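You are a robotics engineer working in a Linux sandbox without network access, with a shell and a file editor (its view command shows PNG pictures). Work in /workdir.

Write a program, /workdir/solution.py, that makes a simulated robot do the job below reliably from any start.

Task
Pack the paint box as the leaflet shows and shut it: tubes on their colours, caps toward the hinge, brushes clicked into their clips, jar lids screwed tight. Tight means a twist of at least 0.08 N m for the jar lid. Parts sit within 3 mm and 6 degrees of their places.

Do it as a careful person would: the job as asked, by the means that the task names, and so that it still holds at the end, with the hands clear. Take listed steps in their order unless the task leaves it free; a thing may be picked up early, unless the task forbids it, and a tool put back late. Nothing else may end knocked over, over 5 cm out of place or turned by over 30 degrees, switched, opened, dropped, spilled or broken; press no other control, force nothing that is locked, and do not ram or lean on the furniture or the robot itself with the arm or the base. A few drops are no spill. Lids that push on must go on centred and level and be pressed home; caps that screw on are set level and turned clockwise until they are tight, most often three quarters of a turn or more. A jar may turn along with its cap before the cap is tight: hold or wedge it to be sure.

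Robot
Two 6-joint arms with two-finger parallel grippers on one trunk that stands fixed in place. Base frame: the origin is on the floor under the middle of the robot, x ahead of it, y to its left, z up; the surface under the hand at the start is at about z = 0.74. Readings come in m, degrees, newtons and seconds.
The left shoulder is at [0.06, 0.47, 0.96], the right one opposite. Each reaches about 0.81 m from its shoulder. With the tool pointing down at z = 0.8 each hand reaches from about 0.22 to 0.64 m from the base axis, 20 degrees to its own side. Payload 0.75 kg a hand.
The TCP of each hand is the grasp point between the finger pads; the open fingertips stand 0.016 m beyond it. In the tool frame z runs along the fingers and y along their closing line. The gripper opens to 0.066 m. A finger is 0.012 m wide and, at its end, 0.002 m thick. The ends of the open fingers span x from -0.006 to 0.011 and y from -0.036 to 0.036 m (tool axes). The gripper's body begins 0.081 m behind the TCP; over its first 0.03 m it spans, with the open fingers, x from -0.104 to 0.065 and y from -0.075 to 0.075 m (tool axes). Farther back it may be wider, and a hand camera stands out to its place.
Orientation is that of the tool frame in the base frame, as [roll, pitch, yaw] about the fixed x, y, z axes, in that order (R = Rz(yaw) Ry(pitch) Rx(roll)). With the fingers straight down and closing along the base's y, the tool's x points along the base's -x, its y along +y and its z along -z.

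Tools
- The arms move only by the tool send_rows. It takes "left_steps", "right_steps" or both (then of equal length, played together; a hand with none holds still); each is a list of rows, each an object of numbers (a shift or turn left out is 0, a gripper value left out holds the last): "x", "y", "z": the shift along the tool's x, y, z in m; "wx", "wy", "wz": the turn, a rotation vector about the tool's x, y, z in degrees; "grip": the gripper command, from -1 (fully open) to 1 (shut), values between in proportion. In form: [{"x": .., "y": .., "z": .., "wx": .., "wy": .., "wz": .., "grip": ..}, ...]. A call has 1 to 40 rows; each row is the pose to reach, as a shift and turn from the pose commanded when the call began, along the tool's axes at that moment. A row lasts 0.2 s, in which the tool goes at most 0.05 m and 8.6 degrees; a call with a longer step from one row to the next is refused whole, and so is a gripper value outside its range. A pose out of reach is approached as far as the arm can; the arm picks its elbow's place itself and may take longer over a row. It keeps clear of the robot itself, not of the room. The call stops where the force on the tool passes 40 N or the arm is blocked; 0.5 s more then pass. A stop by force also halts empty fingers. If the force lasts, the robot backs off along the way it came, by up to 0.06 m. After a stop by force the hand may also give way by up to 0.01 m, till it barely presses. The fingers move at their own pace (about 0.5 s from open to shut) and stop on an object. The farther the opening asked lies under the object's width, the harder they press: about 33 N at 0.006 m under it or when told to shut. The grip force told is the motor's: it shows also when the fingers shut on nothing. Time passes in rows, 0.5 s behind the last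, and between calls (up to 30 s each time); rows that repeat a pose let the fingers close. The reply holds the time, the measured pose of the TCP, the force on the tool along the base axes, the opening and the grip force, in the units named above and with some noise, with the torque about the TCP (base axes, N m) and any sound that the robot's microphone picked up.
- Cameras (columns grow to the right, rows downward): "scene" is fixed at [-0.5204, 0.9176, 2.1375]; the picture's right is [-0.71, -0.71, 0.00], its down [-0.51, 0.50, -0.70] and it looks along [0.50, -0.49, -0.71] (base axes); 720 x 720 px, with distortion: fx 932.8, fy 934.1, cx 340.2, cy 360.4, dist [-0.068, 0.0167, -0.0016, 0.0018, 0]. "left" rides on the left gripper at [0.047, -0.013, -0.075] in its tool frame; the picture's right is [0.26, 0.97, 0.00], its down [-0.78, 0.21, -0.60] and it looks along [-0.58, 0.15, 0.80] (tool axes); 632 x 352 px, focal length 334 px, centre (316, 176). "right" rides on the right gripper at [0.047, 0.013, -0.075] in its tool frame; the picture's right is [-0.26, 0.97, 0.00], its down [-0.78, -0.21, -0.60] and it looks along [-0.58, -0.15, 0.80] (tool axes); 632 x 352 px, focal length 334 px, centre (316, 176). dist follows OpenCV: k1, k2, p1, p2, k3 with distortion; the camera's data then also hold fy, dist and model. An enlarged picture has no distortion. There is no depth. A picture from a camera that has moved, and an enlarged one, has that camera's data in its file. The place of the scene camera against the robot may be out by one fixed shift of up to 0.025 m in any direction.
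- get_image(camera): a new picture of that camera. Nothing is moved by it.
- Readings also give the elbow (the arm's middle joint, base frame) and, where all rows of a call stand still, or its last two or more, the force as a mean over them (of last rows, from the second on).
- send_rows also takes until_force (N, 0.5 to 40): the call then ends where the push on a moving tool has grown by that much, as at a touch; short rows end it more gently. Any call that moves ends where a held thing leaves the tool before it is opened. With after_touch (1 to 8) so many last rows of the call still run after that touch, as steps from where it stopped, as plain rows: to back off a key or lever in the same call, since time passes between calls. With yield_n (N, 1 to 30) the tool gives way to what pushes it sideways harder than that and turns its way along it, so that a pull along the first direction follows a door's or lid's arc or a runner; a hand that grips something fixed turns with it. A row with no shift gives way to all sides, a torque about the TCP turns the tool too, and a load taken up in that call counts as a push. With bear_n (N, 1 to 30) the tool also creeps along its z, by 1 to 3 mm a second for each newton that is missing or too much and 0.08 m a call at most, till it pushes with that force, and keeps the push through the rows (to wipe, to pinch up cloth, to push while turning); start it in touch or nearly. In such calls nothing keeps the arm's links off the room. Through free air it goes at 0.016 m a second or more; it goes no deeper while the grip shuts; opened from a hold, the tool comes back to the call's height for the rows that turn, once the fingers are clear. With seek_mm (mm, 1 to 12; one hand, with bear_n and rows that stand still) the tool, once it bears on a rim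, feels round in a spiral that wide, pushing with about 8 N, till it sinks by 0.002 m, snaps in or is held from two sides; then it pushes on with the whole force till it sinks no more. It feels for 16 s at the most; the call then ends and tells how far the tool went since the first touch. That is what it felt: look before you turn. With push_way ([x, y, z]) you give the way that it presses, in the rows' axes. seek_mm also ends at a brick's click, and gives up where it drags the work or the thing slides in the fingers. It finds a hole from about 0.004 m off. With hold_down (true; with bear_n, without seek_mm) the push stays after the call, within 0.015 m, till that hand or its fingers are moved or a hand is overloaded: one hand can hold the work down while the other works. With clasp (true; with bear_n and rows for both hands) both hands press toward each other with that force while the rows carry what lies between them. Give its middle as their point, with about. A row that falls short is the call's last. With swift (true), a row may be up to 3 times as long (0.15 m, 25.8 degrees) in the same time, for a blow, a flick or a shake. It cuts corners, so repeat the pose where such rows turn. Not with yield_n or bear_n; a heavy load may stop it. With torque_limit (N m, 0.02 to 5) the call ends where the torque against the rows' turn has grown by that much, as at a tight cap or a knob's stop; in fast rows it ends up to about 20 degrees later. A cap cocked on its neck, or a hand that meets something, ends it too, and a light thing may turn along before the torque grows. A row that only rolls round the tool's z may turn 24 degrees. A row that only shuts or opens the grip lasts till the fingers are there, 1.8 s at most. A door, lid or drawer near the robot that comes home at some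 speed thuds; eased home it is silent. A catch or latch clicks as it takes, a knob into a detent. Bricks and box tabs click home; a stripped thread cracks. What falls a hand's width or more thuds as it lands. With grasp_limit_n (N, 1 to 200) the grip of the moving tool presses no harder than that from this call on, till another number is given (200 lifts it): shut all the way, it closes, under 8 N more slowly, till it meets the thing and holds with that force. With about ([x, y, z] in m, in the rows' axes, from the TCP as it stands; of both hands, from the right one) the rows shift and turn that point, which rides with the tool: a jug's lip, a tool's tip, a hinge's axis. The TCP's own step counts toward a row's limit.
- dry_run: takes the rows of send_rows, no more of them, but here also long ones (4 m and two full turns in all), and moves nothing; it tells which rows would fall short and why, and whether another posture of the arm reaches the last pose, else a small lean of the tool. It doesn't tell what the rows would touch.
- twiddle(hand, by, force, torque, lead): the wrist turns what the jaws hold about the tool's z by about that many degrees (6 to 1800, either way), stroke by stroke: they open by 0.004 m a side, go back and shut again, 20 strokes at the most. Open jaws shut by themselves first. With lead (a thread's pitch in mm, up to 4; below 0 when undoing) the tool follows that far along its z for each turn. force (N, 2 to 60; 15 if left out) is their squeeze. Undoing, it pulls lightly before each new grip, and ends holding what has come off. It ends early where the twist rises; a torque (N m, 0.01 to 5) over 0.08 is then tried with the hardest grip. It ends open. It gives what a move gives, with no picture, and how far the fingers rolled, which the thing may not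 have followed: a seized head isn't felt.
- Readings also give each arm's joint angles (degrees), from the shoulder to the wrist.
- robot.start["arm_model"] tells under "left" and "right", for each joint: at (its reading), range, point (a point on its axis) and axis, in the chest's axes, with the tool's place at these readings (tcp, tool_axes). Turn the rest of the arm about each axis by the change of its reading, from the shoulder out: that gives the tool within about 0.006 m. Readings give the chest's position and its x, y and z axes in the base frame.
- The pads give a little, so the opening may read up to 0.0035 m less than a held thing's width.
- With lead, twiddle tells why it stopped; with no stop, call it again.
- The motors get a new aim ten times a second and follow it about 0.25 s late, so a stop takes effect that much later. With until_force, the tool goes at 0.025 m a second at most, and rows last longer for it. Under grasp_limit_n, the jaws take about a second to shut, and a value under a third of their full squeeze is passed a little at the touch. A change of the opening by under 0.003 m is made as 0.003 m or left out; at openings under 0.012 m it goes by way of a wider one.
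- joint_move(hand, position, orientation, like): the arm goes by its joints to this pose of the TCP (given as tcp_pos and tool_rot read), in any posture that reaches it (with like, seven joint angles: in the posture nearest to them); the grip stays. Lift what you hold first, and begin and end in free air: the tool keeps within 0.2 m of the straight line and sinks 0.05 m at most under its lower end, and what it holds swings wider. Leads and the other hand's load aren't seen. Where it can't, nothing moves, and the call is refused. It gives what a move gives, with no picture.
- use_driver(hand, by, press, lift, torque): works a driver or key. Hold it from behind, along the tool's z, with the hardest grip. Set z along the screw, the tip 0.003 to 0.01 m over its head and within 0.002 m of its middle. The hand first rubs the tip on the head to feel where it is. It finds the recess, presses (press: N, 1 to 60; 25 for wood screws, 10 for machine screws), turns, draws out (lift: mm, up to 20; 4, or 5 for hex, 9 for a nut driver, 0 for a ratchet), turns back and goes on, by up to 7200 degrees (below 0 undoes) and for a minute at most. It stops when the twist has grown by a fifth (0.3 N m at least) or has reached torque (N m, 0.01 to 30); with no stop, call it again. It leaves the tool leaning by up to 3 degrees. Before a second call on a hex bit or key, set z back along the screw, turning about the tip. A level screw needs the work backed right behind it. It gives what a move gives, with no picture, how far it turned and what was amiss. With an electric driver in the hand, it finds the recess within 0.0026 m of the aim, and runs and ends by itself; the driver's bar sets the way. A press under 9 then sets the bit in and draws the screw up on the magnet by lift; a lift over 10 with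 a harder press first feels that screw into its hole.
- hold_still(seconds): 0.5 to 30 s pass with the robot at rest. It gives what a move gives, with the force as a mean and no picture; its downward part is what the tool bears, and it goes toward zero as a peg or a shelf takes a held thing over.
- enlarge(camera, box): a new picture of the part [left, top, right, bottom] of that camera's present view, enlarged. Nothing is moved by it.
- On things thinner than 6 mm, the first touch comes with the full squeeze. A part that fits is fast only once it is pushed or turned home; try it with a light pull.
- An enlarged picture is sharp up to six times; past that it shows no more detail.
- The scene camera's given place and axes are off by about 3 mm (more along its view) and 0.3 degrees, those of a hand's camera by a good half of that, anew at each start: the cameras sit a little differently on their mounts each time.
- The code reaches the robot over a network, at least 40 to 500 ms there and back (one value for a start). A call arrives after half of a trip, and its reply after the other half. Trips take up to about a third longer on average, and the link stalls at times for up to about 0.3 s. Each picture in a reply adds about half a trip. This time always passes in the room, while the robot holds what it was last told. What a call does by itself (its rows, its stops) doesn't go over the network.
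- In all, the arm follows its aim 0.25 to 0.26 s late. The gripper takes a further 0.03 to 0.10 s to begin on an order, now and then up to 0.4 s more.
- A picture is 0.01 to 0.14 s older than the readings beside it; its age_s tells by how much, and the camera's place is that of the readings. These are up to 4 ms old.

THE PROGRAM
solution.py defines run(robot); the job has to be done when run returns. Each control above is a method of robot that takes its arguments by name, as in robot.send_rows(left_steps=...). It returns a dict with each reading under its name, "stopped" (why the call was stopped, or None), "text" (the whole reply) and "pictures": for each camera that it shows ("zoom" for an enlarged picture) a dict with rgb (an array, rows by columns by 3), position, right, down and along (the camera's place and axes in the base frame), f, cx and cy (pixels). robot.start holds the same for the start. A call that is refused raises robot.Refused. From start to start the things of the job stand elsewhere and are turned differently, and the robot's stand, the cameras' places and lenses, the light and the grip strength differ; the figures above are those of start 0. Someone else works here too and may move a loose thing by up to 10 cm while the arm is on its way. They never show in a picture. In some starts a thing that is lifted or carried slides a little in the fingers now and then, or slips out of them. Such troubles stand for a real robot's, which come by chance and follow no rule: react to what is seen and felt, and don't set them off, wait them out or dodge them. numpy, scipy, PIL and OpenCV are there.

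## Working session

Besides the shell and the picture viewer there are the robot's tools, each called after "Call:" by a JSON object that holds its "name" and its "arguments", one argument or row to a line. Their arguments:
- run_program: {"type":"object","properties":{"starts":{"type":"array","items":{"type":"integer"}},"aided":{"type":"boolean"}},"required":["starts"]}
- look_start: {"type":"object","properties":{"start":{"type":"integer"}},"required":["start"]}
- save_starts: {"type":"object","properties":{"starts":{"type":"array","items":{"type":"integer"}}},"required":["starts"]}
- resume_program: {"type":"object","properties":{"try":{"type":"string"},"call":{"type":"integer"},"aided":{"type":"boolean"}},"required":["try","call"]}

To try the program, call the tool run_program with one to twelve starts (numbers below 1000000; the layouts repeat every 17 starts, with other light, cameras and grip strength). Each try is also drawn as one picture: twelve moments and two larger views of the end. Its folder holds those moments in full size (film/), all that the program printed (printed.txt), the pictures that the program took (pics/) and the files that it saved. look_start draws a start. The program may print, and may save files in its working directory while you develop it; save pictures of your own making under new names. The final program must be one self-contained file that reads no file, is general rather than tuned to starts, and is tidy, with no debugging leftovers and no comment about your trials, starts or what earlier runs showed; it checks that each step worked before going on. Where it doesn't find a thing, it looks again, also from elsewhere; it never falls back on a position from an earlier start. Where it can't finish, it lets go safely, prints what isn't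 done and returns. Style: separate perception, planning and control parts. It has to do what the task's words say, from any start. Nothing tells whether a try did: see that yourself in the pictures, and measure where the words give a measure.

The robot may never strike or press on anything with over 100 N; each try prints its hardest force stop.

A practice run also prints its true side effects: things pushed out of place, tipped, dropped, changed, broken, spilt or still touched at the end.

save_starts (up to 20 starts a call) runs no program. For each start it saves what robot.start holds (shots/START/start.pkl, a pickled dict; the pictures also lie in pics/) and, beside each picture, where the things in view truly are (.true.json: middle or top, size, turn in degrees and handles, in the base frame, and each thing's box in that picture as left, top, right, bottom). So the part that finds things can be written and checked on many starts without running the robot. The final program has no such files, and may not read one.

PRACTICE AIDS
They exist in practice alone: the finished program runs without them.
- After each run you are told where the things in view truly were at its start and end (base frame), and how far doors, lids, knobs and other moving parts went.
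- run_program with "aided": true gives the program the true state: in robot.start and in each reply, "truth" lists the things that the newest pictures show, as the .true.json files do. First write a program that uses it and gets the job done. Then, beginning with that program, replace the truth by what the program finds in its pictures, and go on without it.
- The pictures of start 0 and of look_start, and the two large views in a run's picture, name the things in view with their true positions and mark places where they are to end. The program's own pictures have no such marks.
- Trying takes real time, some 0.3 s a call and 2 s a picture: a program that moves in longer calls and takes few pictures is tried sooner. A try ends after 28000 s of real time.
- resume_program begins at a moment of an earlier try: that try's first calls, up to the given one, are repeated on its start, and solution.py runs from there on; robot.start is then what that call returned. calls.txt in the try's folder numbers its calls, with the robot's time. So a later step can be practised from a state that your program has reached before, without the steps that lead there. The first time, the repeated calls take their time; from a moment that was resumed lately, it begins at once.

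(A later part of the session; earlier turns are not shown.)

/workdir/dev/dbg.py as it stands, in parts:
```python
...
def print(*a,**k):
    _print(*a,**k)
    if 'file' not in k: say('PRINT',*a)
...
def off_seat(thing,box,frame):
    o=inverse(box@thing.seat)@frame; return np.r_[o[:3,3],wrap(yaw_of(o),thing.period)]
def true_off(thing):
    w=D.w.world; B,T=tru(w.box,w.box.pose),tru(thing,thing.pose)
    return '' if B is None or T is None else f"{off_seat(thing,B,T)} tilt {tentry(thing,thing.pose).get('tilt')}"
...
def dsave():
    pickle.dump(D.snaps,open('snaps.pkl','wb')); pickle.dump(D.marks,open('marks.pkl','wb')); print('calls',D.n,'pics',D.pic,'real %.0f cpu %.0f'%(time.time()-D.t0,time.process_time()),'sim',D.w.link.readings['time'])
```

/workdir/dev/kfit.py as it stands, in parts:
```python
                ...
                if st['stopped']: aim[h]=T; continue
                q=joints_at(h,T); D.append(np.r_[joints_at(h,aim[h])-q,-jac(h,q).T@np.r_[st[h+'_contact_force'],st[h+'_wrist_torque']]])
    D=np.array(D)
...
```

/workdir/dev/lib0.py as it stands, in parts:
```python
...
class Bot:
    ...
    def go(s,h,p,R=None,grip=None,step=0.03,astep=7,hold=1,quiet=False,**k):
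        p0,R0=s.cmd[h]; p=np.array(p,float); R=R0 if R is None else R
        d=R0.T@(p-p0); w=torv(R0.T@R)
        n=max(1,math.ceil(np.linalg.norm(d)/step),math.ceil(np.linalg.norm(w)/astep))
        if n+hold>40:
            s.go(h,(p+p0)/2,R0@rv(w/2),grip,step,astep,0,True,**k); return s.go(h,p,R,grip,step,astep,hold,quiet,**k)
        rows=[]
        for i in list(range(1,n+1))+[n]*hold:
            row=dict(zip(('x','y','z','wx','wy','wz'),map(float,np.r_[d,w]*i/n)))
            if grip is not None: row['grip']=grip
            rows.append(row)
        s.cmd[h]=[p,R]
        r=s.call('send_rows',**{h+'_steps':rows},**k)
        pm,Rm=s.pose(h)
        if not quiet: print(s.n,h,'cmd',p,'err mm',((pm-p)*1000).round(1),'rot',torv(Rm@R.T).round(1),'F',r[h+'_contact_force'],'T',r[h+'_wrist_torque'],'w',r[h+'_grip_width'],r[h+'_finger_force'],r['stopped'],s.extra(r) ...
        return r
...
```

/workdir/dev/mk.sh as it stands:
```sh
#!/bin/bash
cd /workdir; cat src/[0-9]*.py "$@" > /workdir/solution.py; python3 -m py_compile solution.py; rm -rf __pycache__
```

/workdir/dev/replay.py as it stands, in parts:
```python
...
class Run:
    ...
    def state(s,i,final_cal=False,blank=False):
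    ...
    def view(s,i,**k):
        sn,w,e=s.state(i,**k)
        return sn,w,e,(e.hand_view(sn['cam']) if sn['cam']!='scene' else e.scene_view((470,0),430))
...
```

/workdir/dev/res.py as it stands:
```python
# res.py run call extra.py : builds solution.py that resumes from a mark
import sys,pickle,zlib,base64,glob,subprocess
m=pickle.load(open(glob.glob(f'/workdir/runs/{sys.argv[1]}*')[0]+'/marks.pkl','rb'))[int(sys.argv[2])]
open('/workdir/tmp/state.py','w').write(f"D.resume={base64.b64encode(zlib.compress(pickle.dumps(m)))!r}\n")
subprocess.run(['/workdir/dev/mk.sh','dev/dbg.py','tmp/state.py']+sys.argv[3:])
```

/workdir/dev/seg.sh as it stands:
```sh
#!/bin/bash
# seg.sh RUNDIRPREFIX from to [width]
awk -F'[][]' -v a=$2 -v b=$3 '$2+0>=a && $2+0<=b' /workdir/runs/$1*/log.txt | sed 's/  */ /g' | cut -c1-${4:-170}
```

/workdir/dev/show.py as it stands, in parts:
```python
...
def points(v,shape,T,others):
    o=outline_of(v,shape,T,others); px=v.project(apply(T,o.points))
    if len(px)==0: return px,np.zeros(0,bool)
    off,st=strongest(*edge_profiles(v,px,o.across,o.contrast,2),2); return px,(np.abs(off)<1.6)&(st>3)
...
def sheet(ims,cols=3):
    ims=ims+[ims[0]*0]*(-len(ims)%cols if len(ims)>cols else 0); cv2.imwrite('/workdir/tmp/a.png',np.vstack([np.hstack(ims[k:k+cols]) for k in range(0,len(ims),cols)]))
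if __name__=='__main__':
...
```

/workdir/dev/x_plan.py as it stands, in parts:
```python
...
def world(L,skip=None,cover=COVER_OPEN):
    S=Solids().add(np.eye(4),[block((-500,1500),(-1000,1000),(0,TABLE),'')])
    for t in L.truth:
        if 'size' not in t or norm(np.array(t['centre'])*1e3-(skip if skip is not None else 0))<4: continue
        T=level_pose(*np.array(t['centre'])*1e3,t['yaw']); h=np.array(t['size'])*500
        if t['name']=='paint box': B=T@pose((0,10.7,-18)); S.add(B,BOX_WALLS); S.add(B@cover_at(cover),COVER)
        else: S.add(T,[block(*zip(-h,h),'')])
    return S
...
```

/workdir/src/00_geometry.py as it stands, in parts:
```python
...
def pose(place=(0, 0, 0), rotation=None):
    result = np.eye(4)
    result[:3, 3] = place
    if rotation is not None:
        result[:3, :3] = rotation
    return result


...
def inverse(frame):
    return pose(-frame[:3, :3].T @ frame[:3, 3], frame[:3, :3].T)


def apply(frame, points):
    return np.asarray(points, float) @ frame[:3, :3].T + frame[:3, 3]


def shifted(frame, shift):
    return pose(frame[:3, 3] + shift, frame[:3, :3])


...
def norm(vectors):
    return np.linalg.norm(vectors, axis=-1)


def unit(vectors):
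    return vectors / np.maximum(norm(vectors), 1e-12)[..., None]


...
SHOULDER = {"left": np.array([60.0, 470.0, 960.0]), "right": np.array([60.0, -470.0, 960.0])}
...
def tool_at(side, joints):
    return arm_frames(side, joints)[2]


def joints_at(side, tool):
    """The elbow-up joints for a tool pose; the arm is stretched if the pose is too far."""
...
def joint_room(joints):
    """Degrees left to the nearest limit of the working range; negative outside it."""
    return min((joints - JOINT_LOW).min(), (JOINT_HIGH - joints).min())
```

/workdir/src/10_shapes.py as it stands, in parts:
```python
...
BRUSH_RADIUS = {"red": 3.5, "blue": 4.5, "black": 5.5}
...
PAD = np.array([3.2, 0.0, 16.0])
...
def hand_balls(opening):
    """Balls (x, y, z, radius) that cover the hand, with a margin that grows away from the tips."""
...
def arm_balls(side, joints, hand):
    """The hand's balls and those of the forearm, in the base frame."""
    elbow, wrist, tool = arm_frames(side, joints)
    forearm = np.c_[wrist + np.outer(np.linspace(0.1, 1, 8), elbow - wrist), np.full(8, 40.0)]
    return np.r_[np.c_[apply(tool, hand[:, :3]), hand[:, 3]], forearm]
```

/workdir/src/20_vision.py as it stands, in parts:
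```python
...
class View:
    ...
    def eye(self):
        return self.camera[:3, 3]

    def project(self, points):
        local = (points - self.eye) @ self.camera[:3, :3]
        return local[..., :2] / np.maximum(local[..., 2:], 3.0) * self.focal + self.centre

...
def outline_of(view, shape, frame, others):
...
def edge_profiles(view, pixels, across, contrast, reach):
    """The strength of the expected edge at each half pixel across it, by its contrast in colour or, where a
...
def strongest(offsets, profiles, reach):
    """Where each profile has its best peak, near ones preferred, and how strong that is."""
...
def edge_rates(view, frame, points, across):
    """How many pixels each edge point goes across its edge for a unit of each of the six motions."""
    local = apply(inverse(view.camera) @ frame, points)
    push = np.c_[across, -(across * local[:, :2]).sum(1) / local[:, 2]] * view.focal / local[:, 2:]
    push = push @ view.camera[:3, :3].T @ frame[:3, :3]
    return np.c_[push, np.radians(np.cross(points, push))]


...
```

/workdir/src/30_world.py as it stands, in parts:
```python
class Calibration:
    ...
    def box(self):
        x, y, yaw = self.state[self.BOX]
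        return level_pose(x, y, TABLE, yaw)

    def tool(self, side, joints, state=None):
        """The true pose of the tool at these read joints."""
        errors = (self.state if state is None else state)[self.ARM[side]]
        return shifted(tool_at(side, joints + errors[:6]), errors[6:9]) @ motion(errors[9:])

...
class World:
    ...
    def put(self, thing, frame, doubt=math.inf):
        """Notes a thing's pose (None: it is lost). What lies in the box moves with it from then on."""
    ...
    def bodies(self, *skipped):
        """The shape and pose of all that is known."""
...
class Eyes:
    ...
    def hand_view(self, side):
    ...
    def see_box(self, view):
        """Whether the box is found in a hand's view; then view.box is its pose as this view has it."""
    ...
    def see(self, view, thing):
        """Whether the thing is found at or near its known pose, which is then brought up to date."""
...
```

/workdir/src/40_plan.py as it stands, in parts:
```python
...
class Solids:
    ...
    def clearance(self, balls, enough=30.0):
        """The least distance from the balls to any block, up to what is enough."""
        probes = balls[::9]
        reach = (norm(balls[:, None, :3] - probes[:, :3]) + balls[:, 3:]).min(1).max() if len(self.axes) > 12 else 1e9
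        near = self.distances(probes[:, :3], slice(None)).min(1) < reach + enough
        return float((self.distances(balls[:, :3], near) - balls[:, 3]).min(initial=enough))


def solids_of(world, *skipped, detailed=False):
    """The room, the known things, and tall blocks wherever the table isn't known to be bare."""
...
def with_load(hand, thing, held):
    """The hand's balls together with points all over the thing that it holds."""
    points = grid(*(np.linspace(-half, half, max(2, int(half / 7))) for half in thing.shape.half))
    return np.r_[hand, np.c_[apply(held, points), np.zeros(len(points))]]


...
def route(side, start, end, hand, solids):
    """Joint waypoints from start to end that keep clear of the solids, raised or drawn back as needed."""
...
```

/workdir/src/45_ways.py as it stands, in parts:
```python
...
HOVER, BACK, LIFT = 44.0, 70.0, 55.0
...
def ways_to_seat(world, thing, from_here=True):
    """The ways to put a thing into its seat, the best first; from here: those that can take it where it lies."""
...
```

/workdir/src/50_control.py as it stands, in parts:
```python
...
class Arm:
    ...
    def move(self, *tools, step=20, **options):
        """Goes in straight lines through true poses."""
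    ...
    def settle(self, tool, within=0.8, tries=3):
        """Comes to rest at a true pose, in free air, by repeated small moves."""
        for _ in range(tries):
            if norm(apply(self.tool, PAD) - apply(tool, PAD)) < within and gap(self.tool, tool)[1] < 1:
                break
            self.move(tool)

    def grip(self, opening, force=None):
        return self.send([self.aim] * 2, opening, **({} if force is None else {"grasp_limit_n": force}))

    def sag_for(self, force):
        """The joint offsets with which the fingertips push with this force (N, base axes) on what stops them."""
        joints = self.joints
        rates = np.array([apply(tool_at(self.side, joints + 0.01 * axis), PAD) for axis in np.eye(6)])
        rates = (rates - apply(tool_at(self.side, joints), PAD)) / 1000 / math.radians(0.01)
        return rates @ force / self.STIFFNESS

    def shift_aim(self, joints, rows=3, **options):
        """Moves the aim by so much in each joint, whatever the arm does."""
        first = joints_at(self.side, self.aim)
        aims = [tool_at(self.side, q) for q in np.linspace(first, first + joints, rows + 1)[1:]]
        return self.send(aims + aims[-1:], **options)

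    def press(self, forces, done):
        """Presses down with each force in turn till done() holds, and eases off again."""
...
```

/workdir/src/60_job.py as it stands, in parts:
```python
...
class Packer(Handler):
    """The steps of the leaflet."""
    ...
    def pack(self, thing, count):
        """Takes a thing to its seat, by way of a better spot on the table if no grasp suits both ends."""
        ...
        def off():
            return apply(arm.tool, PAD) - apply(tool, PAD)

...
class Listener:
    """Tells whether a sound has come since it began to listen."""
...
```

```bash
cd /workdir; for a in 581 667 767 865 974 1092 1194; do dev/seg.sh 029_start0 $a $((a+34)) 125 | grep -v "boxfit\|ok \|=====\|NO " | awk '/take/{print} /held/{h=$0} /settled/{s=$0} /grip/{print s} /lowered/{print h; print s; print; exit}'; done
```

```text
[581] take red brush right [ 433. -256.8 755.5] tilt 15 [26. 42. 86. 7. 66. 23.]
[588] settled [-0.9 0.7 0.3] 0.2
[597] held 1.00 98 [ 0. -0.2 -0. 0. -0. -0.2] est [-1. -0.6 17.8 0.1] true [ 0.4 -0.3 18.5 0. ] tilt 0
[600] settled [-0.5 -1. -0.2] 0.2
[601] lowered False [3.4 3.6 5.2]
[667] take red brush right [ 427. -255.9 755.5] tilt 17 [23. 39. 91. 15. 61. 14.]
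[674] settled [-0.1 1.3 0.8] 0.2
[682] held 1.00 71 [-0. -0. 0. 0. -0. -0.] est [ 0. 0.6 18. -0.4] true [ 0.3 0.7 17.5 -1. ] tilt 3
[685] settled [0.2 0.5 0.6] 0.2
[691] lowered False [ 0.8 -3.7 -6.8]
[767] take red brush right [ 420.9 -255.3 755.5] tilt 17 [24. 38. 93. 15. 60. 14.]
[773] settled [-0.6 0.5 -0.1] 0.0
[780] held 1.00 82 [ 0. 0. 0. 0. -0. -0.] est [-0.3 -0. 18.3 -0. ] true [ 0.3 0.7 19.5 0. ] tilt 29
[782] settled [ 0.1 -0.2 -0.5] 0.1
[789] lowered False [ 0.3 -4.1 -12.1]
[865] take blue brush right [ 435.7 -199.9 756.5] tilt 17 [29. 44. 81. 16. 65. 20.]
[872] settled [ 0.7 -0.1 -0.5] 0.2
[881] held 0.92 145 [ 0. -0.1 0. 0. -0. -0.1] est [ 1.6 -0.7 16.8 -0. ] true [ 2.9 -0.2 18.5 0. ] tilt 0
[884] settled [-0.2 -1.3 -0.7] 0.2
[891] lowered False [ 0.7 -3.6 -13. ]
[974] take blue brush right [ 430.2 -194.5 756.5] tilt 17 [30. 44. 82. 16. 64. 21.]
[983] settled [-0.4 0.4 -1.5] 0.3
[991] held 0.93 142 [ 0.2 -0.1 -0. 0. -0.1 -0.1] est [-0.4 0.2 18.7 0.3] true [ 1.9 0.8 18.5 0. ] tilt 29
[993] settled [ 0.2 -0.2 -0.5] 0.2
[999] lowered False [ 0.4 -3.4 -10. ]
[1092] take blue brush right [ 427.4 -193.1 756.5] tilt 20 [28. 42. 86. 22. 61. 14.]
[1101] settled [ 1. -0.9 0.2] 0.1
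[1110] held 0.90 126 [-0.1 -0. 0. 0. 0. -0. ] est [-0.1 -1.2 17.2 -0.1] true [ 0.9 -1.2 17.5 0. ] tilt 2
[1113] settled [-0.7 -0.4 -2.7] 0.3
[1119] lowered False [ 1.5 -4. -6.5]
[1194] take blue brush right [ 422.6 -190.2 756.5] tilt 20 [29. 42. 87. 22. 60. 15.]
[1200] settled [0.2 0.6 0.5] 0.1
[1209] held 0.99 104 [ 0.1 0. 0. 0. -0.1 -0.1] est [-1. 0.8 20.4 0.1] true [ 0.9 0.8 19.5 0. ] tilt 51
[1211] settled [ 0.1 -0.1 0.1] 0.3
[1217] lowered False [ 0.8 -2.7 -3.7]
```

```bash
cd /workdir
cat > dev/r3.py <<'E'
def st(arm,tool,tag):
    r=arm.link.readings; print(tag,'tips',apply(arm.tool,PAD)-apply(tool,PAD),'F',r[arm.side+'_contact_force'],'w %.1f'%arm.opening,'ff',r[arm.side+'_finger_force'],arm.link.sounds[-1:],len(arm.link.sounds))
def peek(s,arm,thing):
    v=s.eyes.hand_view(arm.side); s.eyes.see_box(v); 
    print('   true',true_off(thing)); return v
def lower(s,arm,tool):
    thing=arm.load; snapped=Listener(s.link,'snap')
    st(arm,tool,'above'); arm.move(shifted(tool,-Z),step=4,free=False); st(arm,tool,'down'); peek(s,arm,thing)
    sag=arm.sag_for(-Z)
    if thing.colour=='blue':
        arm.shift_aim(sag*22,2,expect_stop=True); st(arm,tool,'quick'); peek(s,arm,thing); arm.shift_aim(-sag*22,2); st(arm,tool,'eased')
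    else:
        for k in range(2):
            arm.shift_aim(sag*4,2); st(arm,tool,f'press {4*k+4}'); peek(s,arm,thing)
        arm.shift_aim(-sag*8,2); st(arm,tool,'eased')
    if snapped(): return True
    r=BRUSH_RADIUS[thing.colour]; frame=arm.tool@arm.held
    arm.grip(arm.opening+8); arm.load=None; s.world.put(thing,s.world.box.pose@thing.seat,3)
    up=shifted(tool,Z*(r+2.5+9)); arm.settle(up); v=peek(s,arm,thing); ok=s.eyes.see(v,thing); print('seen',ok,off_seat(thing,np.eye(4),thing.in_box))
    arm.grip(3); touch=shifted(tool,Z*(r+2)); arm.move(shifted(touch,-Z),step=4,free=False); st(arm,touch,'touch'); sag=arm.sag_for(-Z)
    for k in range(7):
        arm.shift_aim(sag*4,2); st(arm,touch,f'tip {4*k+4}')
        if snapped(): break
    peek(s,arm,thing); arm.shift_aim(-sag*4*(k+1),3); arm.move(shifted(tool,Z*40)); arm.load=thing; arm.held=inverse(arm.tool)@thing.pose
    return True
Packer.lower=lower
def run(robot):
    p=Packer(robot)
    try:
        for b in p.world.brushes: p.pack(b,0)
    finally: dsave()
E
python3 dev/res.py 029_start0 480 dev/r3.py
```

```text
(no output)
```

Call:
{"name": "resume_program", "arguments": {
  "try": "029_start0",
  "call": 480,
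  "aided": true
}}

```text
start 0: the program crashed; ended at 943 s after 56 calls; force stops 0; side effects: pochade brush blue is still touched; picture: runs/030_start0/film.png
truly, at the start (base frame, m): paint box middle [0.456, 0.005, 0.758], turned -85.0 degrees; white paint tube middle [0.344, 0.23, 0.749], turned -82.0 degrees; yellow paint tube middle [0.417, 0.464, 0.749], turned -140.0 degrees; orange paint tube middle [0.328, 0.295, 0.749], turned -104.0 degrees; red paint tube middle [0.486, 0.217, 0.749], turned 64.0 degrees; purple paint tube middle [0.286, 0.435, 0.749], turned -111.0 degrees; blue paint tube middle [0.657, 0.185, 0.749], turned -137.0 degrees; green paint tube middle [0.656, 0.316, 0.749], turned 27.0 degrees; wax jar middle [0.578, -0.452, 0.758], turned 82.0 degrees; wax jar middle [0.283, -0.132, 0.758], turned 108.0 degrees; tack tin middle [0.275, -0.285, 0.759], turned -4.0 degrees; red paint brush middle [0.435, -0.259, 0.756], turned 0.0 degrees; blue paint brush middle [0.435, -0.192, 0.756], turned 0.0 degrees; black paint brush middle [0.435, -0.225, 0.757], turned 0.0 degrees; jar lid middle [0.592, -0.242, 0.745], turned -50.0 degrees; jar lid middle [0.398, -0.336, 0.745], turned 125.0 degrees
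truly, at the end (base frame, m): paint box middle [0.362, 0.02, 0.758], turned -91.0 degrees; white paint tube middle [0.323, 0.146, 0.757], turned -91.0 degrees; yellow paint tube middle [0.322, 0.113, 0.757], turned -91.0 degrees; orange paint tube middle [0.323, 0.079, 0.757], turned -92.0 degrees; red paint tube middle [0.324, 0.047, 0.757], turned -91.0 degrees; purple paint tube middle [0.321, 0.014, 0.757], turned -91.0 degrees; blue paint tube middle [0.652, 0.188, 0.749], turned -136.0 degrees; green paint tube middle [0.319, -0.053, 0.757], turned -91.0 degrees; wax jar middle [0.578, -0.452, 0.758], turned 82.0 degrees; wax jar middle [0.446, -0.42, 0.758], turned 30.0 degrees; tack tin middle [0.275, -0.285, 0.759], turned -4.0 degrees; red paint brush middle [0.399, 0.046, 0.765], turned -91.0 degrees; blue paint brush middle [0.425, 0.047, 0.811], turned -91.0 degrees; black paint brush middle [0.435, -0.225, 0.757], turned 0.0 degrees; jar lid middle [0.398, -0.336, 0.745], turned 125.0 degrees; paint box lid middle [0.531, 0.016, 0.879], turned to 105.0 degrees (shut 0.0, open 105.0)
truly, parts that move: paint box lid turns from 0 (shut) to 105 (open) degrees: 105 at the start, 105 to 105 on the way, 105 at the end
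above tips [-1.9 -0.3  8.4] F [15.4, 19.9, -3.9] w 6.0 ff 33.3 [] 0
down tips [ 0.2 -0.5 -0.6] F [-8.7, -12.1, 4.3] w 6.0 ff 32.6 [] 0
   true [0.3 0.7 0.5 0. ] tilt 3
press 4 tips [ 0.4 -0.2 -1.1] F [-12.5, -16.3, 7.8] w 6.0 ff 33.2 [] 0
   true [0.3 0.7 0.5 0. ] tilt 2
press 8 tips [ 0.3 -0.3 -1.1] F [0.5, 3.3, 13.0] w 6.0 ff 32.9 [] 0
   true [0.3 0.7 0.5 0. ] tilt 2
eased tips [ 0.4  0.8 -1.2] F [-5.0, -4.4, 3.8] w 6.0 ff 32.6 [] 0
   true [-1.7  0.7  0.5  0. ] tilt 0
seen True [-2.8  0.3 -0.   0.2]
touch tips [0.5 0.1 0.6] F [-4.5, -5.7, 5.5] w 2.0 ff 0.3 [] 0
tip 4 tips [ 0.7 -0.   0.1] F [7.1, 12.2, 13.6] w 2.5 ff 1.4 [] 0
tip 8 tips [ 0.4 -0.   0.1] F [2.5, 5.5, 14.7] w 2.7 ff 2.3 [] 0
tip 12 tips [ 0.1 -0.5  0.1] F [3.4, 7.2, 18.6] w 3.0 ff 2.5 ['heard: snap'] 1
   true [-0.7  0.7  0.5  0. ] tilt 0
calls 536 pics 14 real 685 cpu 5 sim 942.5
Traceback (most recent call last):
  File "solution.py", line 2479, in run
    for b in p.world.brushes: p.pack(b,0)
                              ~~~~~~^^^^^
  File "solution.py", line 2411, in g
    r=f(s,*a,**k)
  File "solution.py", line 2194, in pack
    self.insert(self.arms[way.side], way.goal)
    ~~~~~~~~~~~^^^^^^^^^^^^^^^^^^^^^^^^^^^^^^^
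  File "solution.py", line 2205, in insert
    raise Trouble("the box has been moved")
<run_path>.Trouble: the box has been moved
```

```bash
cd /workdir
dev/seg.sh 029_start0 278 292 200 | grep -v boxfit | head -20; cat > dev/t12.py <<'E'
exec(open('/workdir/dev/replay.py').read())
R=Run('029_start0*'); i=max(k for k,s in enumerate(R.snaps) if s['n']<288 and s['cam']=='left'); sn,w,e=R.state(i); t=w.parts[5]
way=next(ways_to_seat(w,t)); side=way.side; held=inverse(way.grasp.tool)
a=shifted(t.pose@way.grasp.tool,Z*LIFT); b=shifted(w.box.pose@way.goal@way.grasp.tool,Z*HOVER)
S=solids_of(w,t); hand=with_load(hand_balls(21),t,held)
qa,qb=joints_at(side,a),joints_at(side,b); print(side,qa,qb,w.box.pose[:3,3])
for q in (qa,qb): print('room',S.clearance(arm_balls(side,q,hand)))
for q in (qa,qb):
  for up in (0,40,90,150,220,290):
    row=[]
    for back in (0,60,130,210,300):
        tool=tool_at(side,q); j=joints_at(side,shifted(tool,Z*up+back*unit((SHOULDER[side]-tool[:3,3])*(1,1,0))))
        row.append('%4.0f/%4.0f'%(joint_room(j),S.clearance(arm_balls(side,j,hand))))
    print(up,*row)
try: print(route(side,qa,qb,hand,S))
except Trouble as x: print(x)
im=(w.clutter*255).astype('u1'); cv2.imwrite('tmp/a.png',cv2.resize(im[::-1,::-1],None,fx=2,fy=2,interpolation=0))
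E
python3 dev/t12.py
```

```text
[279] ok purple tube sup 0.97 n 191 col 0.82 sh 0.84 [323.9 12.7 757.5] err [ 2.9 -2.3 0.5 0.5]
[279] packed purple tube True [-0.5 0.2 -0. 0.1] true [-0.3 -0.6 -0.5 -1. ] tilt 0
[279] ===== pack blue tube 0 t=579 real=609
[279] take blue tube left [657.6 180.5 749.3] tilt 35 [-22. 60. 56. -25. 34. 42.]
[281] ok blue tube sup 0.25 n 208 col 0.18 sh 0.69 [659.2 183.6 749.3] err [ 4.7 -3.4 0.3 0.3]
[282] settled [-0.6 0.4 0.2] 0.4
[283] ok blue tube sup 0.97 n 192 col 0.67 sh 0.71 [662.7 180.6 749.3] err [ 5.7 -4.4 0.3 0. ]
[286] settled [ 0.3 0.7 -0.9] 0.1
[287] grip 0.0 -> 21.0
[288] PRINT Trying anew: the arm has no free way.
[288] recover , Z * HOVER)) ~~~~~~~~~~~^^^^^^^^^^^^^^^^^^^^^^^^^^^^^^^^^^^^^^^^^^^^^^^^^^^^^^^^^^^^^^^^^^^^^^^^^ File "solution.py", line 1915, in travel way = route(arm.side, joints_at(arm.side, arm.
left [-21.5   55.33  54.05 -22.1   40.4   38.23] [-72.86  44.39  76.38  41.7   54.77 -94.78] [374.82  17.81 740.  ]
room 16.613471773822965
room 15.900000000000091
0   13/  17   16/   6    8/  30    3/  30    3/  30
40   16/   9   20/   6   12/  30    7/  30    4/  30
90   19/   3   27/   7   19/  30   13/  30   11/  30
150   16/  30   35/  30   28/  30   23/  30   22/  30
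220  -11/  30   35/  30   39/  30   35/  30   35/  30
290  -11/  30   13/  30   45/  30   47/  30   42/  30
0   24/  16   33/  16   31/  16   28/  15   17/  12
40   28/  30   38/  30   35/  30   32/  30   19/  30
90   32/  30   43/  30   41/  30   39/  30   22/  30
150   35/  30   47/  30   49/  30   44/  30   29/  30
220   32/  30   45/  30   48/  30   48/  30   35/  30
290    9/  30   34/  30   37/  30   37/  30   31/  30
the arm has no free way
```

```bash
cd /workdir; grep -h "robot's body\|out of reach\|refused" runs/029_start*/log.txt | sed 's/^\[[0-9]*\] *//' | cut -c1-260 | sort | uniq -c | sort -rn | head -12; dev/seg.sh 029_start12 927 950 150 | grep -v boxfit | head -14; python3 dev/sum.py 029_start0 100000 | tr '|' '\n' | awk -F'[][]' '$2>2100 && $2<2700' | cut -c1-150 | head -40
```

```text
    174 recover )))                    ^^^^^^^^^^^^^^^^^^^^^^^^^^^^^^^^^^^^^^^^^^^^^^^^^^^^^^^^^^^^^^^^^^^^^^^^^^^^^^^^^^   File "solution.py", line 2379, in _dcall     D.n+=1; r=_call(s,name,**k)               ~~~~~^^^^^^^^^^^^   File "solution.py", line 1684, in cal
     64 recover ^^^^^^^^^   File "solution.py", line 1807, in follow     reply = self.send(aims + aims[-1:], opening, **options)   File "solution.py", line 1776, in send     raise Trouble(reply["stopped"] or "a pose was out of reach") <run_path>.Trouble: stopped in ro
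     58 PRINT Trying anew: joint_move was refused: it found no way there; nothing moved.
     16 recover e, joints)) for joints in way], opening)     ~~~~~~~~~~^^^^^^^^^^^^^^^^^^^^^^^^^^^^^^^^^^^^^^^^^^^^^^^^^^^^^^^^^^^^^^^^^^^^^^^^^^^^^^^^^^^^^^^^^^^   File "solution.py", line 1807, in follow     reply = self.send(aims + aims[-1:], opening, **options)   
     10 ! send_rows ['left hand out of reach, approached as far as the arm can: row 2 (row 2: joint 5 at its end (1 is at the shoulder); short by 0.007 m and 1.0 degrees)']
      6 PRINT Trying anew: a pose was out of reach.
      4 ! send_rows ['left hand out of reach, approached as far as the arm can: row 2 (row 2: joint 5 at its end (1 is at the shoulder); short by 0.008 m and 1.0 degrees)']
      2 recover tions)            ~~~~~~~~~~~^^^^^^^^^^^^^^^^^^^^^^^^^^^^^^^^^^^^^   File "solution.py", line 1807, in follow     reply = self.send(aims + aims[-1:], opening, **options)   File "solution.py", line 1776, in send     raise Trouble(reply["stopped"] or "a 
      2 ! send_rows ['left hand out of reach, approached as far as the arm can: row 2 (row 2: joint 5 at its end (1 is at the shoulder); short by 0.009 m and 0.0 degrees)']
      2 ! send_rows ['left hand out of reach, approached as far as the arm can: row 2 (row 2: joint 5 at its end (1 is at the shoulder); short by 0.007 m and 0.0 degrees)']
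      1 ! send_rows ['left hand out of reach, approached as far as the arm can: row 24 (row 24: joint 5 at its end (1 is at the shoulder); short by 0.007 m and 1.0 degrees)']
      1 ! send_rows ['left hand out of reach, approached as far as the arm can: row 2 (row 2: joint 5 at its end (1 is at the shoulder); short by 0.009 m and 1.0 degrees)']
[932] held 0.94 400 [-0.1 0.4 -0. -0. -0.2 0. ] est [ -58.8 350.7 33.7 -133.2] true [ -58.2 350.6 33.5 -134. ] tilt 1
[935] grip 24.7 -> 24.6
[938] ok orange tube sup 0.95 n 223 col 0.78 sh 0.83 [669.8 204.9 749.3] err [-0.2 -1.1 0.3 0.4]
[938] ===== pack orange tube 2 t=2045 real=2160
[938] take orange tube left [669.8 204.9 749.3] tilt 29 [-21. 60. 53. -15. 40. -60.]
[940] ok orange tube sup 0.98 n 215 col 0.77 sh 0.81 [669.7 204.8 749.3] err [-0.3 -1.2 0.3 0.4]
[941] settled [ 0.1 0.3 -0.1] 0.1
[942] ok orange tube sup 0.94 n 319 col 0.78 sh 0.87 [669.7 204.6 749.3] err [-0.3 -1.4 0.3 0.2]
[945] settled [0.9 0.1 1.1] 0.2
[946] grip 0.0 -> 19.8
[948] ! send_rows ["left hand out of reach, approached as far as the arm can: row 29 (row 29: the arm would meet the robot's body; short by 0.009 m an
[948] PRINT Trying anew: a pose was out of reach.
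[948] recover e, joints)) for joints in way], opening) ~~~~~~~~~~^^^^^^^^^^^^^^^^^^^^^^^^^^^^^^^^^^^^^^^^^^^^^^^^^^^^^^^^^^^^^^^^^^^^^^^^^^^^^^^^^^^^^
 [2101]!the black brush is not to be found. 
 [2132]survey black brush 
 [2136]!the black brush is not to be found. 
 [2168]x42 packed tin True [-0.2 0.4 -0. 0.2] true [-1.3 1.4 0. 1. ] tilt 0 
 [2210]x4 packed jar True [ 0.4 0.1 -0. 0.3] true [-0. 1.3 0. 1. ] tilt 0 
 [2251]x4 packed jar True [-0.1 -0.1 -0. -0.3] true [-0.9 1.4 0. 0. ] tilt 0 
 [2368]stopped in row 4 (right hand): the held thing left the tool; the commanded pose is now 
 [2381]!the lid lies otherwise than planned. 
 [2387]!the lid lies otherwise than planned. 
 [2412]drag [348.8 46.2] -94 
 [2460]x4 packed lid False [ 0. -53.6 -0.8 0.2] true [ -1. -52.7 -5.5 -0. ] tilt 0 
 [2460]x0 screwed False [ -1. -52.7 -5.5 -0. ] tilt 0 
 [2481]stopped in row 4 (right hand): the force on the tool passed its limit at 40 N (the rea 
 [2481]!stopped in row 4 (right hand): the force on the tool passed its limit at 40 N (the readings are from after the stop); the command 
 [2488]stopped in row 8 (right hand): the force on the tool passed its limit at 40 N (the rea 
 [2495]stopped in row 8 (right hand): the force on the tool passed its limit at 43 N (the rea 
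 [2502]stopped in row 7 (right hand): the force on the tool passed its limit at 50 N (the rea 
 [2509]stopped in row 8 (right hand): the force on the tool passed its limit at 40 N (the rea 
 [2509]!stopped in row 8 (right hand): the force on the tool passed its limit at 40 N (the readings are from after the stop); the command 
 [2516]stopped in row 8 (right hand): the force on the tool passed its limit at 46 N (the rea 
 [2523]stopped in row 9 (right hand): the force on the tool passed its limit at 41 N (the rea 
 [2530]stopped in row 9 (right hand): the force on the tool passed its limit at 40 N (the rea 
 [2537]stopped in row 9 (right hand): the force on the tool passed its limit at 40 N (the rea 
 [2537]!stopped in row 9 (right hand): the force on the tool passed its limit at 40 N (the readings are from after the stop); the command 
 [2544]stopped in row 8 (right hand): the force on the tool passed its limit at 40 N (the rea 
 [2551]stopped in row 8 (right hand): the force on the tool passed its limit at 40 N (the rea 
 [2558]stopped in row 9 (right hand): the force on the tool passed its limit at 42 N (the rea 
 [2565]stopped in row 8 (right hand): the force on the tool passed its limit at 40 N (the rea 
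 [2565]!stopped in row 8 (right hand): the force on the tool passed its limit at 40 N (the readings are from after the stop); the command 
 [2572]stopped in row 8 (right hand): the force on the tool passed its limit at 42 N (the rea 
 [2579]stopped in row 8 (right hand): the force on the tool passed its limit at 40 N (the rea 
 [2586]stopped in row 8 (right hand): the force on the tool passed its limit at 42 N (the rea 
 [2593]stopped in row 8 (right hand): the force on the tool passed its limit at 40 N (the rea 
 [2593]!stopped in row 8 (right hand): the force on the tool passed its limit at 40 N (the readings are from after the stop); the command 
 [2600]stopped in row 9 (right hand): the force on the tool passed its limit at 40 N (the rea 
 [2607]stopped in row 8 (right hand): the force on the tool passed its limit at 43 N (the rea 
 [2614]stopped in row 7 (right hand): the force on the tool passed its limit at 53 N (the rea 
 [2621]stopped in row 8 (right hand): the force on the tool passed its limit at 42 N (the rea 
 [2621]!stopped in row 8 (right hand): the force on the tool passed its limit at 42 N (the readings are from after the stop); the command 
 [2628]stopped in row 8 (right hand): the force on the tool passed its limit at 40 N (the rea 
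```

```bash
cd /workdir; dev/seg.sh 029_start0 2284 2382 130 | grep -v "boxfit\|settled" | head -64; python3 dev/show.py 029_start0:2380:-  2>&1 | tail -1
```

```text
[2284] twist False spin 154 tips [286.6 -74.7 782.4]
[2285] grip 42.0 -> 42.0
[2290] ok lid sup 1.00 n 60 col 0.82 sh 1.00 [286. -77.2 784.4] err [ 2. -2.2 -0.6 0.3]
[2293] ok lid sup 1.00 n 80 col 0.78 sh 1.00 [286. -77.1 784.4] err [ 2. -2.1 -0.6 0.3]
[2295] grip 0.0 -> 33.0
[2299] twist False spin 154 tips [286. -76. 781.]
[2300] grip 42.0 -> 42.0
[2305] ok lid sup 1.00 n 60 col 0.83 sh 1.00 [286. -77.5 782.1] err [ 2. -2.5 0.1 0.3]
[2307] ok lid sup 0.97 n 79 col 0.77 sh 1.00 [285.7 -77.1 782.2] err [ 1.7 -2.1 0.2 0.3]
[2309] grip 0.0 -> 33.3
[2311] ! send_rows ['stopped in row 9 (right hand): the torque grew by the amount asked; the commanded pose is now the measured on
[2316] twist True spin -17 tips [284.5 -82.7 776.5]
[2317] grip 42.0 -> 42.0
[2320] is_down True 0.84 [116.8 -66.9 41.4] [-0. 1.3 -5.5 -0. ] tilt 0
[2320] screwed True [-0. 1.3 -5.5 -0. ] tilt 0
[2320] ===== pack lid 0 t=3945 real=4709
[2320] take lid right [ 400.4 -346.7 745. ] tilt 0 [ 20. 27. 117. -0. 36. 20.]
[2322] ok lid sup 1.00 n 51 col 0.77 sh 0.91 [ 399. -338.9 745. ] err [ 1. -2.9 -0. -0.3]
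[2325] ok lid sup 1.00 n 83 col 0.78 sh 1.00 [ 399. -338.9 744.9] err [ 1. -2.9 -0.1 -0.3]
[2327] grip 0.0 -> 32.8
[2331] held 0.97 71 [-1.3 -0.1 -0.1 0. -0.1 -0. ] est [ 0.9 -1.8 44.3 0.1] true [-0.8 -0.6 45.5 0. ] tilt 0
[2333] held 1.00 71 [ 0.1 0. -0.1 0. -0.1 -0. ] est [-0.2 0.2 12.1 0.1] true [-0.9 1.4 13.5 0. ] tilt 0
[2338] lowered True [-0.3 -1.5 -2.2]
[2339] grip 42.8 -> 42.8
[2342] ok lid sup 0.98 n 63 col 0.90 sh 1.00 [338.1 -80.1 785.3] err [ 1.1 -3.1 -1.7 -0.5]
[2342] packed lid True [ 1. -0.3 -2.2 0.1] true [ 0.1 1.4 -0.5 0. ] tilt 0
[2342] ===== screw 0 t=3976 real=4739
[2345] ok lid sup 0.97 n 63 col 0.82 sh 1.00 [338.3 -79.9 786.7] err [ 1.3 -2.9 -0.3 -0.5]
[2348] ok lid sup 0.90 n 78 col 0.78 sh 1.00 [338. -79.7 786.9] err [ 1. -2.7 -0.1 -0.5]
[2350] grip 0.0 -> 32.8
[2354] twist False spin 154 tips [338.7 -77.2 781.6]
[2355] grip 42.0 -> 41.8
[2360] ok lid sup 0.98 n 61 col 0.82 sh 1.00 [338.2 -78.5 784.4] err [ 1.2 -2.5 -0.6 -0.5]
[2362] ok lid sup 1.00 n 82 col 0.78 sh 1.00 [338. -78.6 784.7] err [ 1. -2.6 -0.3 -0.5]
[2366] grip 0.0 -> 33.0
[2368] ! send_rows ['stopped in row 4 (right hand): the held thing left the tool; the commanded pose is now the measured one']
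[2375] twist False spin 154 tips [358.1 -81.1 779.9]
[2376] grip 42.0 -> 34.5
[2381] NO lid sup 0.28 n 58 col 0.02 sh 1.00 [340.1 -74.2 782. ] err [ 17.1 -26.2 -9. -0.5]
[2381] ok lid sup 0.60 n 53 col 0.64 sh 1.00 [322.1 -51.2 783.5] err [-0.9 -3.2 -7.5 -0.5]
[2381] PRINT Trying anew: the lid lies otherwise than planned.
[2381] recover attempt if step(*arguments, count): ~~~~^^^^^^^^^^^^^^^^^^^ File "solution.py", line 2411, in g r=f(s,*a,**k) File 
IndexError: list index out of range
```

```bash
cd /workdir; cat > dev/pics.py <<'E'
# pics.py RUN n1 n2 ... : the pictures of those calls -> tmp/a.png, with the truth of things matching WORD
exec(open('/workdir/dev/replay.py').read())
R=Run(sys.argv[1]+'*'); ims=[]; word=os.environ.get('W')
for n in sys.argv[2:]:
    sn=min(R.snaps,key=lambda s:abs(s['n']-int(n))); im=cv2.imread(sn['file']); s=min(500/im.shape[1],280/im.shape[0]) if sn['cam']!='scene' else 280/im.shape[0]
    im=cv2.resize(im,None,fx=s,fy=s,interpolation=cv2.INTER_AREA); im=np.pad(im,((0,282-im.shape[0]),(0,502-im.shape[1]),(0,0))); cv2.putText(im,f"{sn['n']} {sn['cam']}",(5,18),0,.6,(0,255,255),2); ims.append(im)
    if word: print(sn['n'],[(t['name'][:9],[round(c*1e3) for c in t['centre']],t['yaw'],t.get('tilt')) for t in sn['truth'] if any(x in t['name'] for x in word.split(',')) and 'yaw' in t])
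c=min(3,len(ims)); ims+=[ims[0]*0]*(-len(ims)%c); cv2.imwrite('/workdir/tmp/a.png',np.vstack([np.hstack(ims[k:k+c]) for k in range(0,len(ims),c)]))
E
sed -i 's/\["truth"\]/X/' dev/pics.py; W="jar,paint box" python3 dev/pics.py 029_start0 2360 2362 2381 2387 2392 2460; sed -n '2366,2380p' runs/029_start0/calls.txt
```

```text
2360 [('paint box', [343, 40, 758], -92.0, 0), ('wax jar', [284, -75, 766], -3.0, 0), ('wax jar', [337, -76, 766], -2.0, 0), ('jar lid', [284, -75, 782], -94.0, 0), ('jar lid', [337, -76, 785], 82.0, 0)]
2362 [('paint box', [343, 40, 758], -92.0, 0), ('wax jar', [284, -75, 766], -3.0, 0), ('wax jar', [337, -76, 766], -2.0, 0), ('jar lid', [284, -75, 782], -94.0, 0), ('jar lid', [337, -76, 785], 82.0, 0)]
2381 [('paint box', [343, 62, 758], -96.0, 0), ('wax jar', [275, -48, 766], -6.0, 0), ('wax jar', [326, -51, 772], -6.0, 13), ('jar lid', [275, -48, 782], -96.0, 0), ('jar lid', [323, -48, 791], -179.0, 14)]
2387 [('paint box', [343, 62, 758], -96.0, 0), ('wax jar', [275, -48, 766], -6.0, 0), ('wax jar', [326, -51, 772], -6.0, 13), ('jar lid', [275, -48, 782], -96.0, 0), ('jar lid', [323, -48, 791], -179.0, 14)]
2392 [('paint box', [343, 62, 758], -96.0, 0), ('wax jar', [275, -48, 766], -6.0, 0), ('wax jar', [326, -51, 772], -6.0, 13), ('jar lid', [275, -48, 782], -96.0, 0), ('jar lid', [323, -48, 791], -179.0, 14)]
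2460 [('paint box', [334, 46, 758], -92.0, 0), ('wax jar', [274, -68, 766], -2.0, 0), ('wax jar', [325, -71, 773], 163.0, 82), ('jar lid', [274, -68, 782], -93.0, 0), ('jar lid', [325, -53, 776], -13.0, 82)]
2366 4029.5 s send_rows
2367 4034.7 s send_rows
2368 4036.1 s send_rows
2369 4037.3 s send_rows
2370 4038.5 s send_rows
2371 4039.7 s send_rows
2372 4040.9 s send_rows
2373 4044.1 s send_rows
2374 4048.1 s send_rows
2375 4050.7 s send_rows
2376 4056.4 s send_rows
2377 4058.7 s send_rows
2378 4059.5 s joint_move
2379 4068.2 s send_rows
2380 4069.8 s send_rows
```

View /workdir/tmp/a.png

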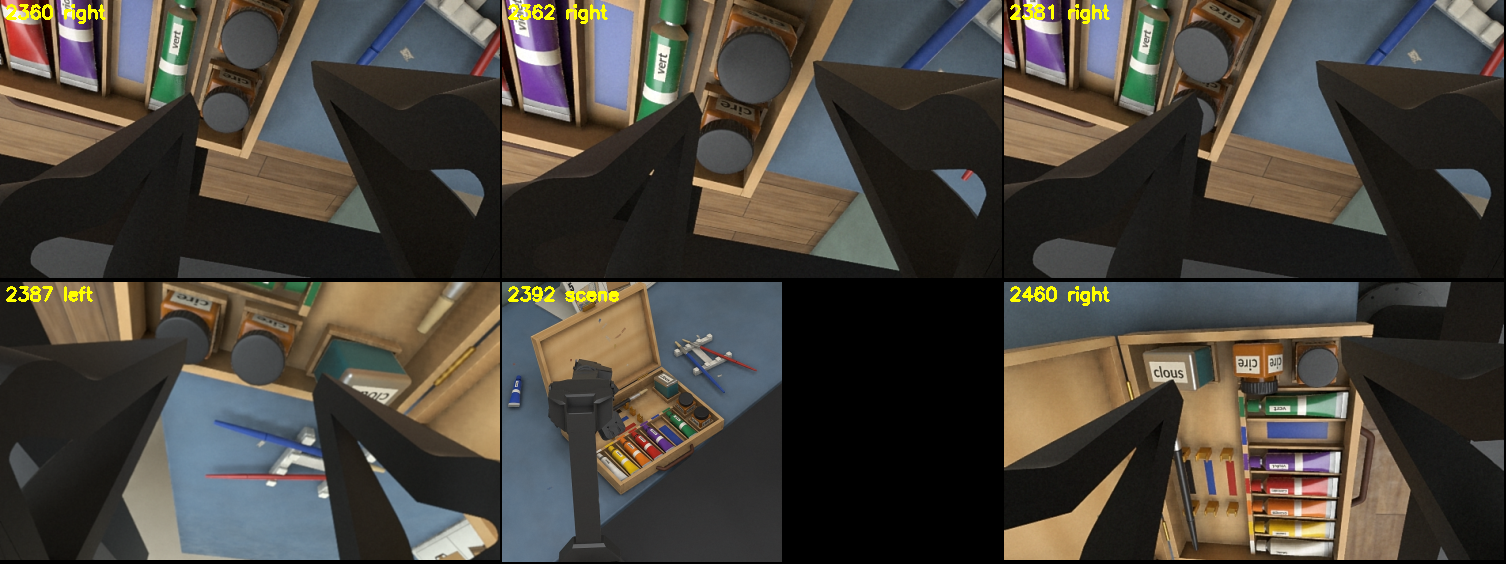

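```bash
cd /workdir; cat > dev/t13.py <<'E'
exec(open('/workdir/dev/replay.py').read())
from collections import defaultdict
R=Run('029_start12*'); res=defaultdict(list); k=0
for i,sn in enumerate(R.snaps):
    if sn['n']<515 or sn['cam']=='scene' or sn['file'] is None: continue
    sn,w,e,v=R.view(i)
    if norm(v.eye-apply(w.box.pose,(-27,53,25)))>400 or not e.see_box(v): continue
    for b in w.brushes:
        T=v.box@b.seat; o=outline_of(v,b.shape,T,w.bodies(b))
        if len(o.points)<8: continue
        px=v.project(apply(T,o.points)); off,st=strongest(*edge_profiles(v,px,o.across,o.contrast,6),6); r=edge_rates(v,T,o.points,o.across)
        eye=apply(inverse(T),v.eye)
        for x in(-105,52.5,83,105):
            s=(abs(o.points[:,0]-x)<.1)&(abs(r[:,0])>.5*norm(r[:,:3]))&(st>4)
            if s.sum()>=1: res[b.colour,x,'cam-' if eye[0]<x-30 else 'cam+' if eye[0]>x+30 else 'over'].append(np.median(off[s]/r[s,0]))
for key in sorted(res,key=lambda k:(k[1],k[0],k[2])): print(key,len(res[key]),'%.1f +- %.1f'%(np.median(res[key]),np.std(res[key])))
E
python3 dev/t13.py;  python3 dev/show.py 029_start12:462:7:110 029_start12:490:8:110 029_start0:499:7:110 029_start0:1320:9:110 029_start0:1331:9:110 029_start12:453:7:110
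```

```text
('black', -105, 'cam+') 11 0.4 +- 1.7
('black', -105, 'over') 1 0.2 +- 0.0
('blue', -105, 'cam+') 9 0.4 +- 0.4
('blue', -105, 'over') 1 -0.0 +- 0.0
('red', -105, 'cam+') 5 -0.3 +- 0.7
('red', -105, 'over') 1 -0.1 +- 0.0
('black', 52.5, 'cam+') 6 0.2 +- 0.3
('black', 52.5, 'cam-') 8 -0.5 +- 0.3
('black', 52.5, 'over') 3 0.3 +- 0.2
('blue', 52.5, 'cam+') 6 0.0 +- 0.6
('blue', 52.5, 'cam-') 9 -0.6 +- 0.4
('blue', 52.5, 'over') 6 0.0 +- 0.1
('red', 52.5, 'cam+') 6 -0.1 +- 0.2
('red', 52.5, 'cam-') 8 -0.3 +- 0.5
('red', 52.5, 'over') 5 -0.2 +- 0.2
('black', 83, 'cam+') 6 -0.2 +- 0.6
('black', 83, 'cam-') 9 -0.5 +- 0.4
('black', 83, 'over') 1 -1.0 +- 0.0
('blue', 83, 'cam+') 5 -0.3 +- 0.3
('blue', 83, 'cam-') 13 -0.7 +- 0.7
('blue', 83, 'over') 1 -1.1 +- 0.0
('red', 83, 'cam+') 4 -0.6 +- 0.0
('red', 83, 'cam-') 12 -0.9 +- 0.6
('red', 83, 'over') 1 -0.4 +- 0.0
('black', 105, 'cam-') 7 -0.7 +- 0.2
('blue', 105, 'cam-') 9 -0.8 +- 0.3
('red', 105, 'cam-') 13 -0.5 +- 0.8
029_start12:462:7:110 red brush True sup 0.83 [399.59 106.39 764.5 ] [-0.41  0.39 -0.5  -0.27]
029_start12:490:8:110 blue brush True sup 0.79 [426.39 107.37 765.5 ] [-0.61  0.37 -0.5  -0.27]
029_start0:499:7:110 red brush True sup 0.97 [401.83  43.32 781.86] [ 2.83 -0.68 -0.14 -0.42]
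029_start0:1320:9:110 black brush True sup 1.00 [447.57  39.98 782.72] [ 1.57 -4.02 -0.28  0.21]
029_start0:1331:9:110 black brush True sup 0.92 [447.24  29.07 766.49] [  1.24 -12.93  -0.51  -0.6 ]
029_start12:453:7:110 red brush True sup 1.00 [400.97 105.44 782.59] [-0.03 -0.56 -1.41  0.45]
```

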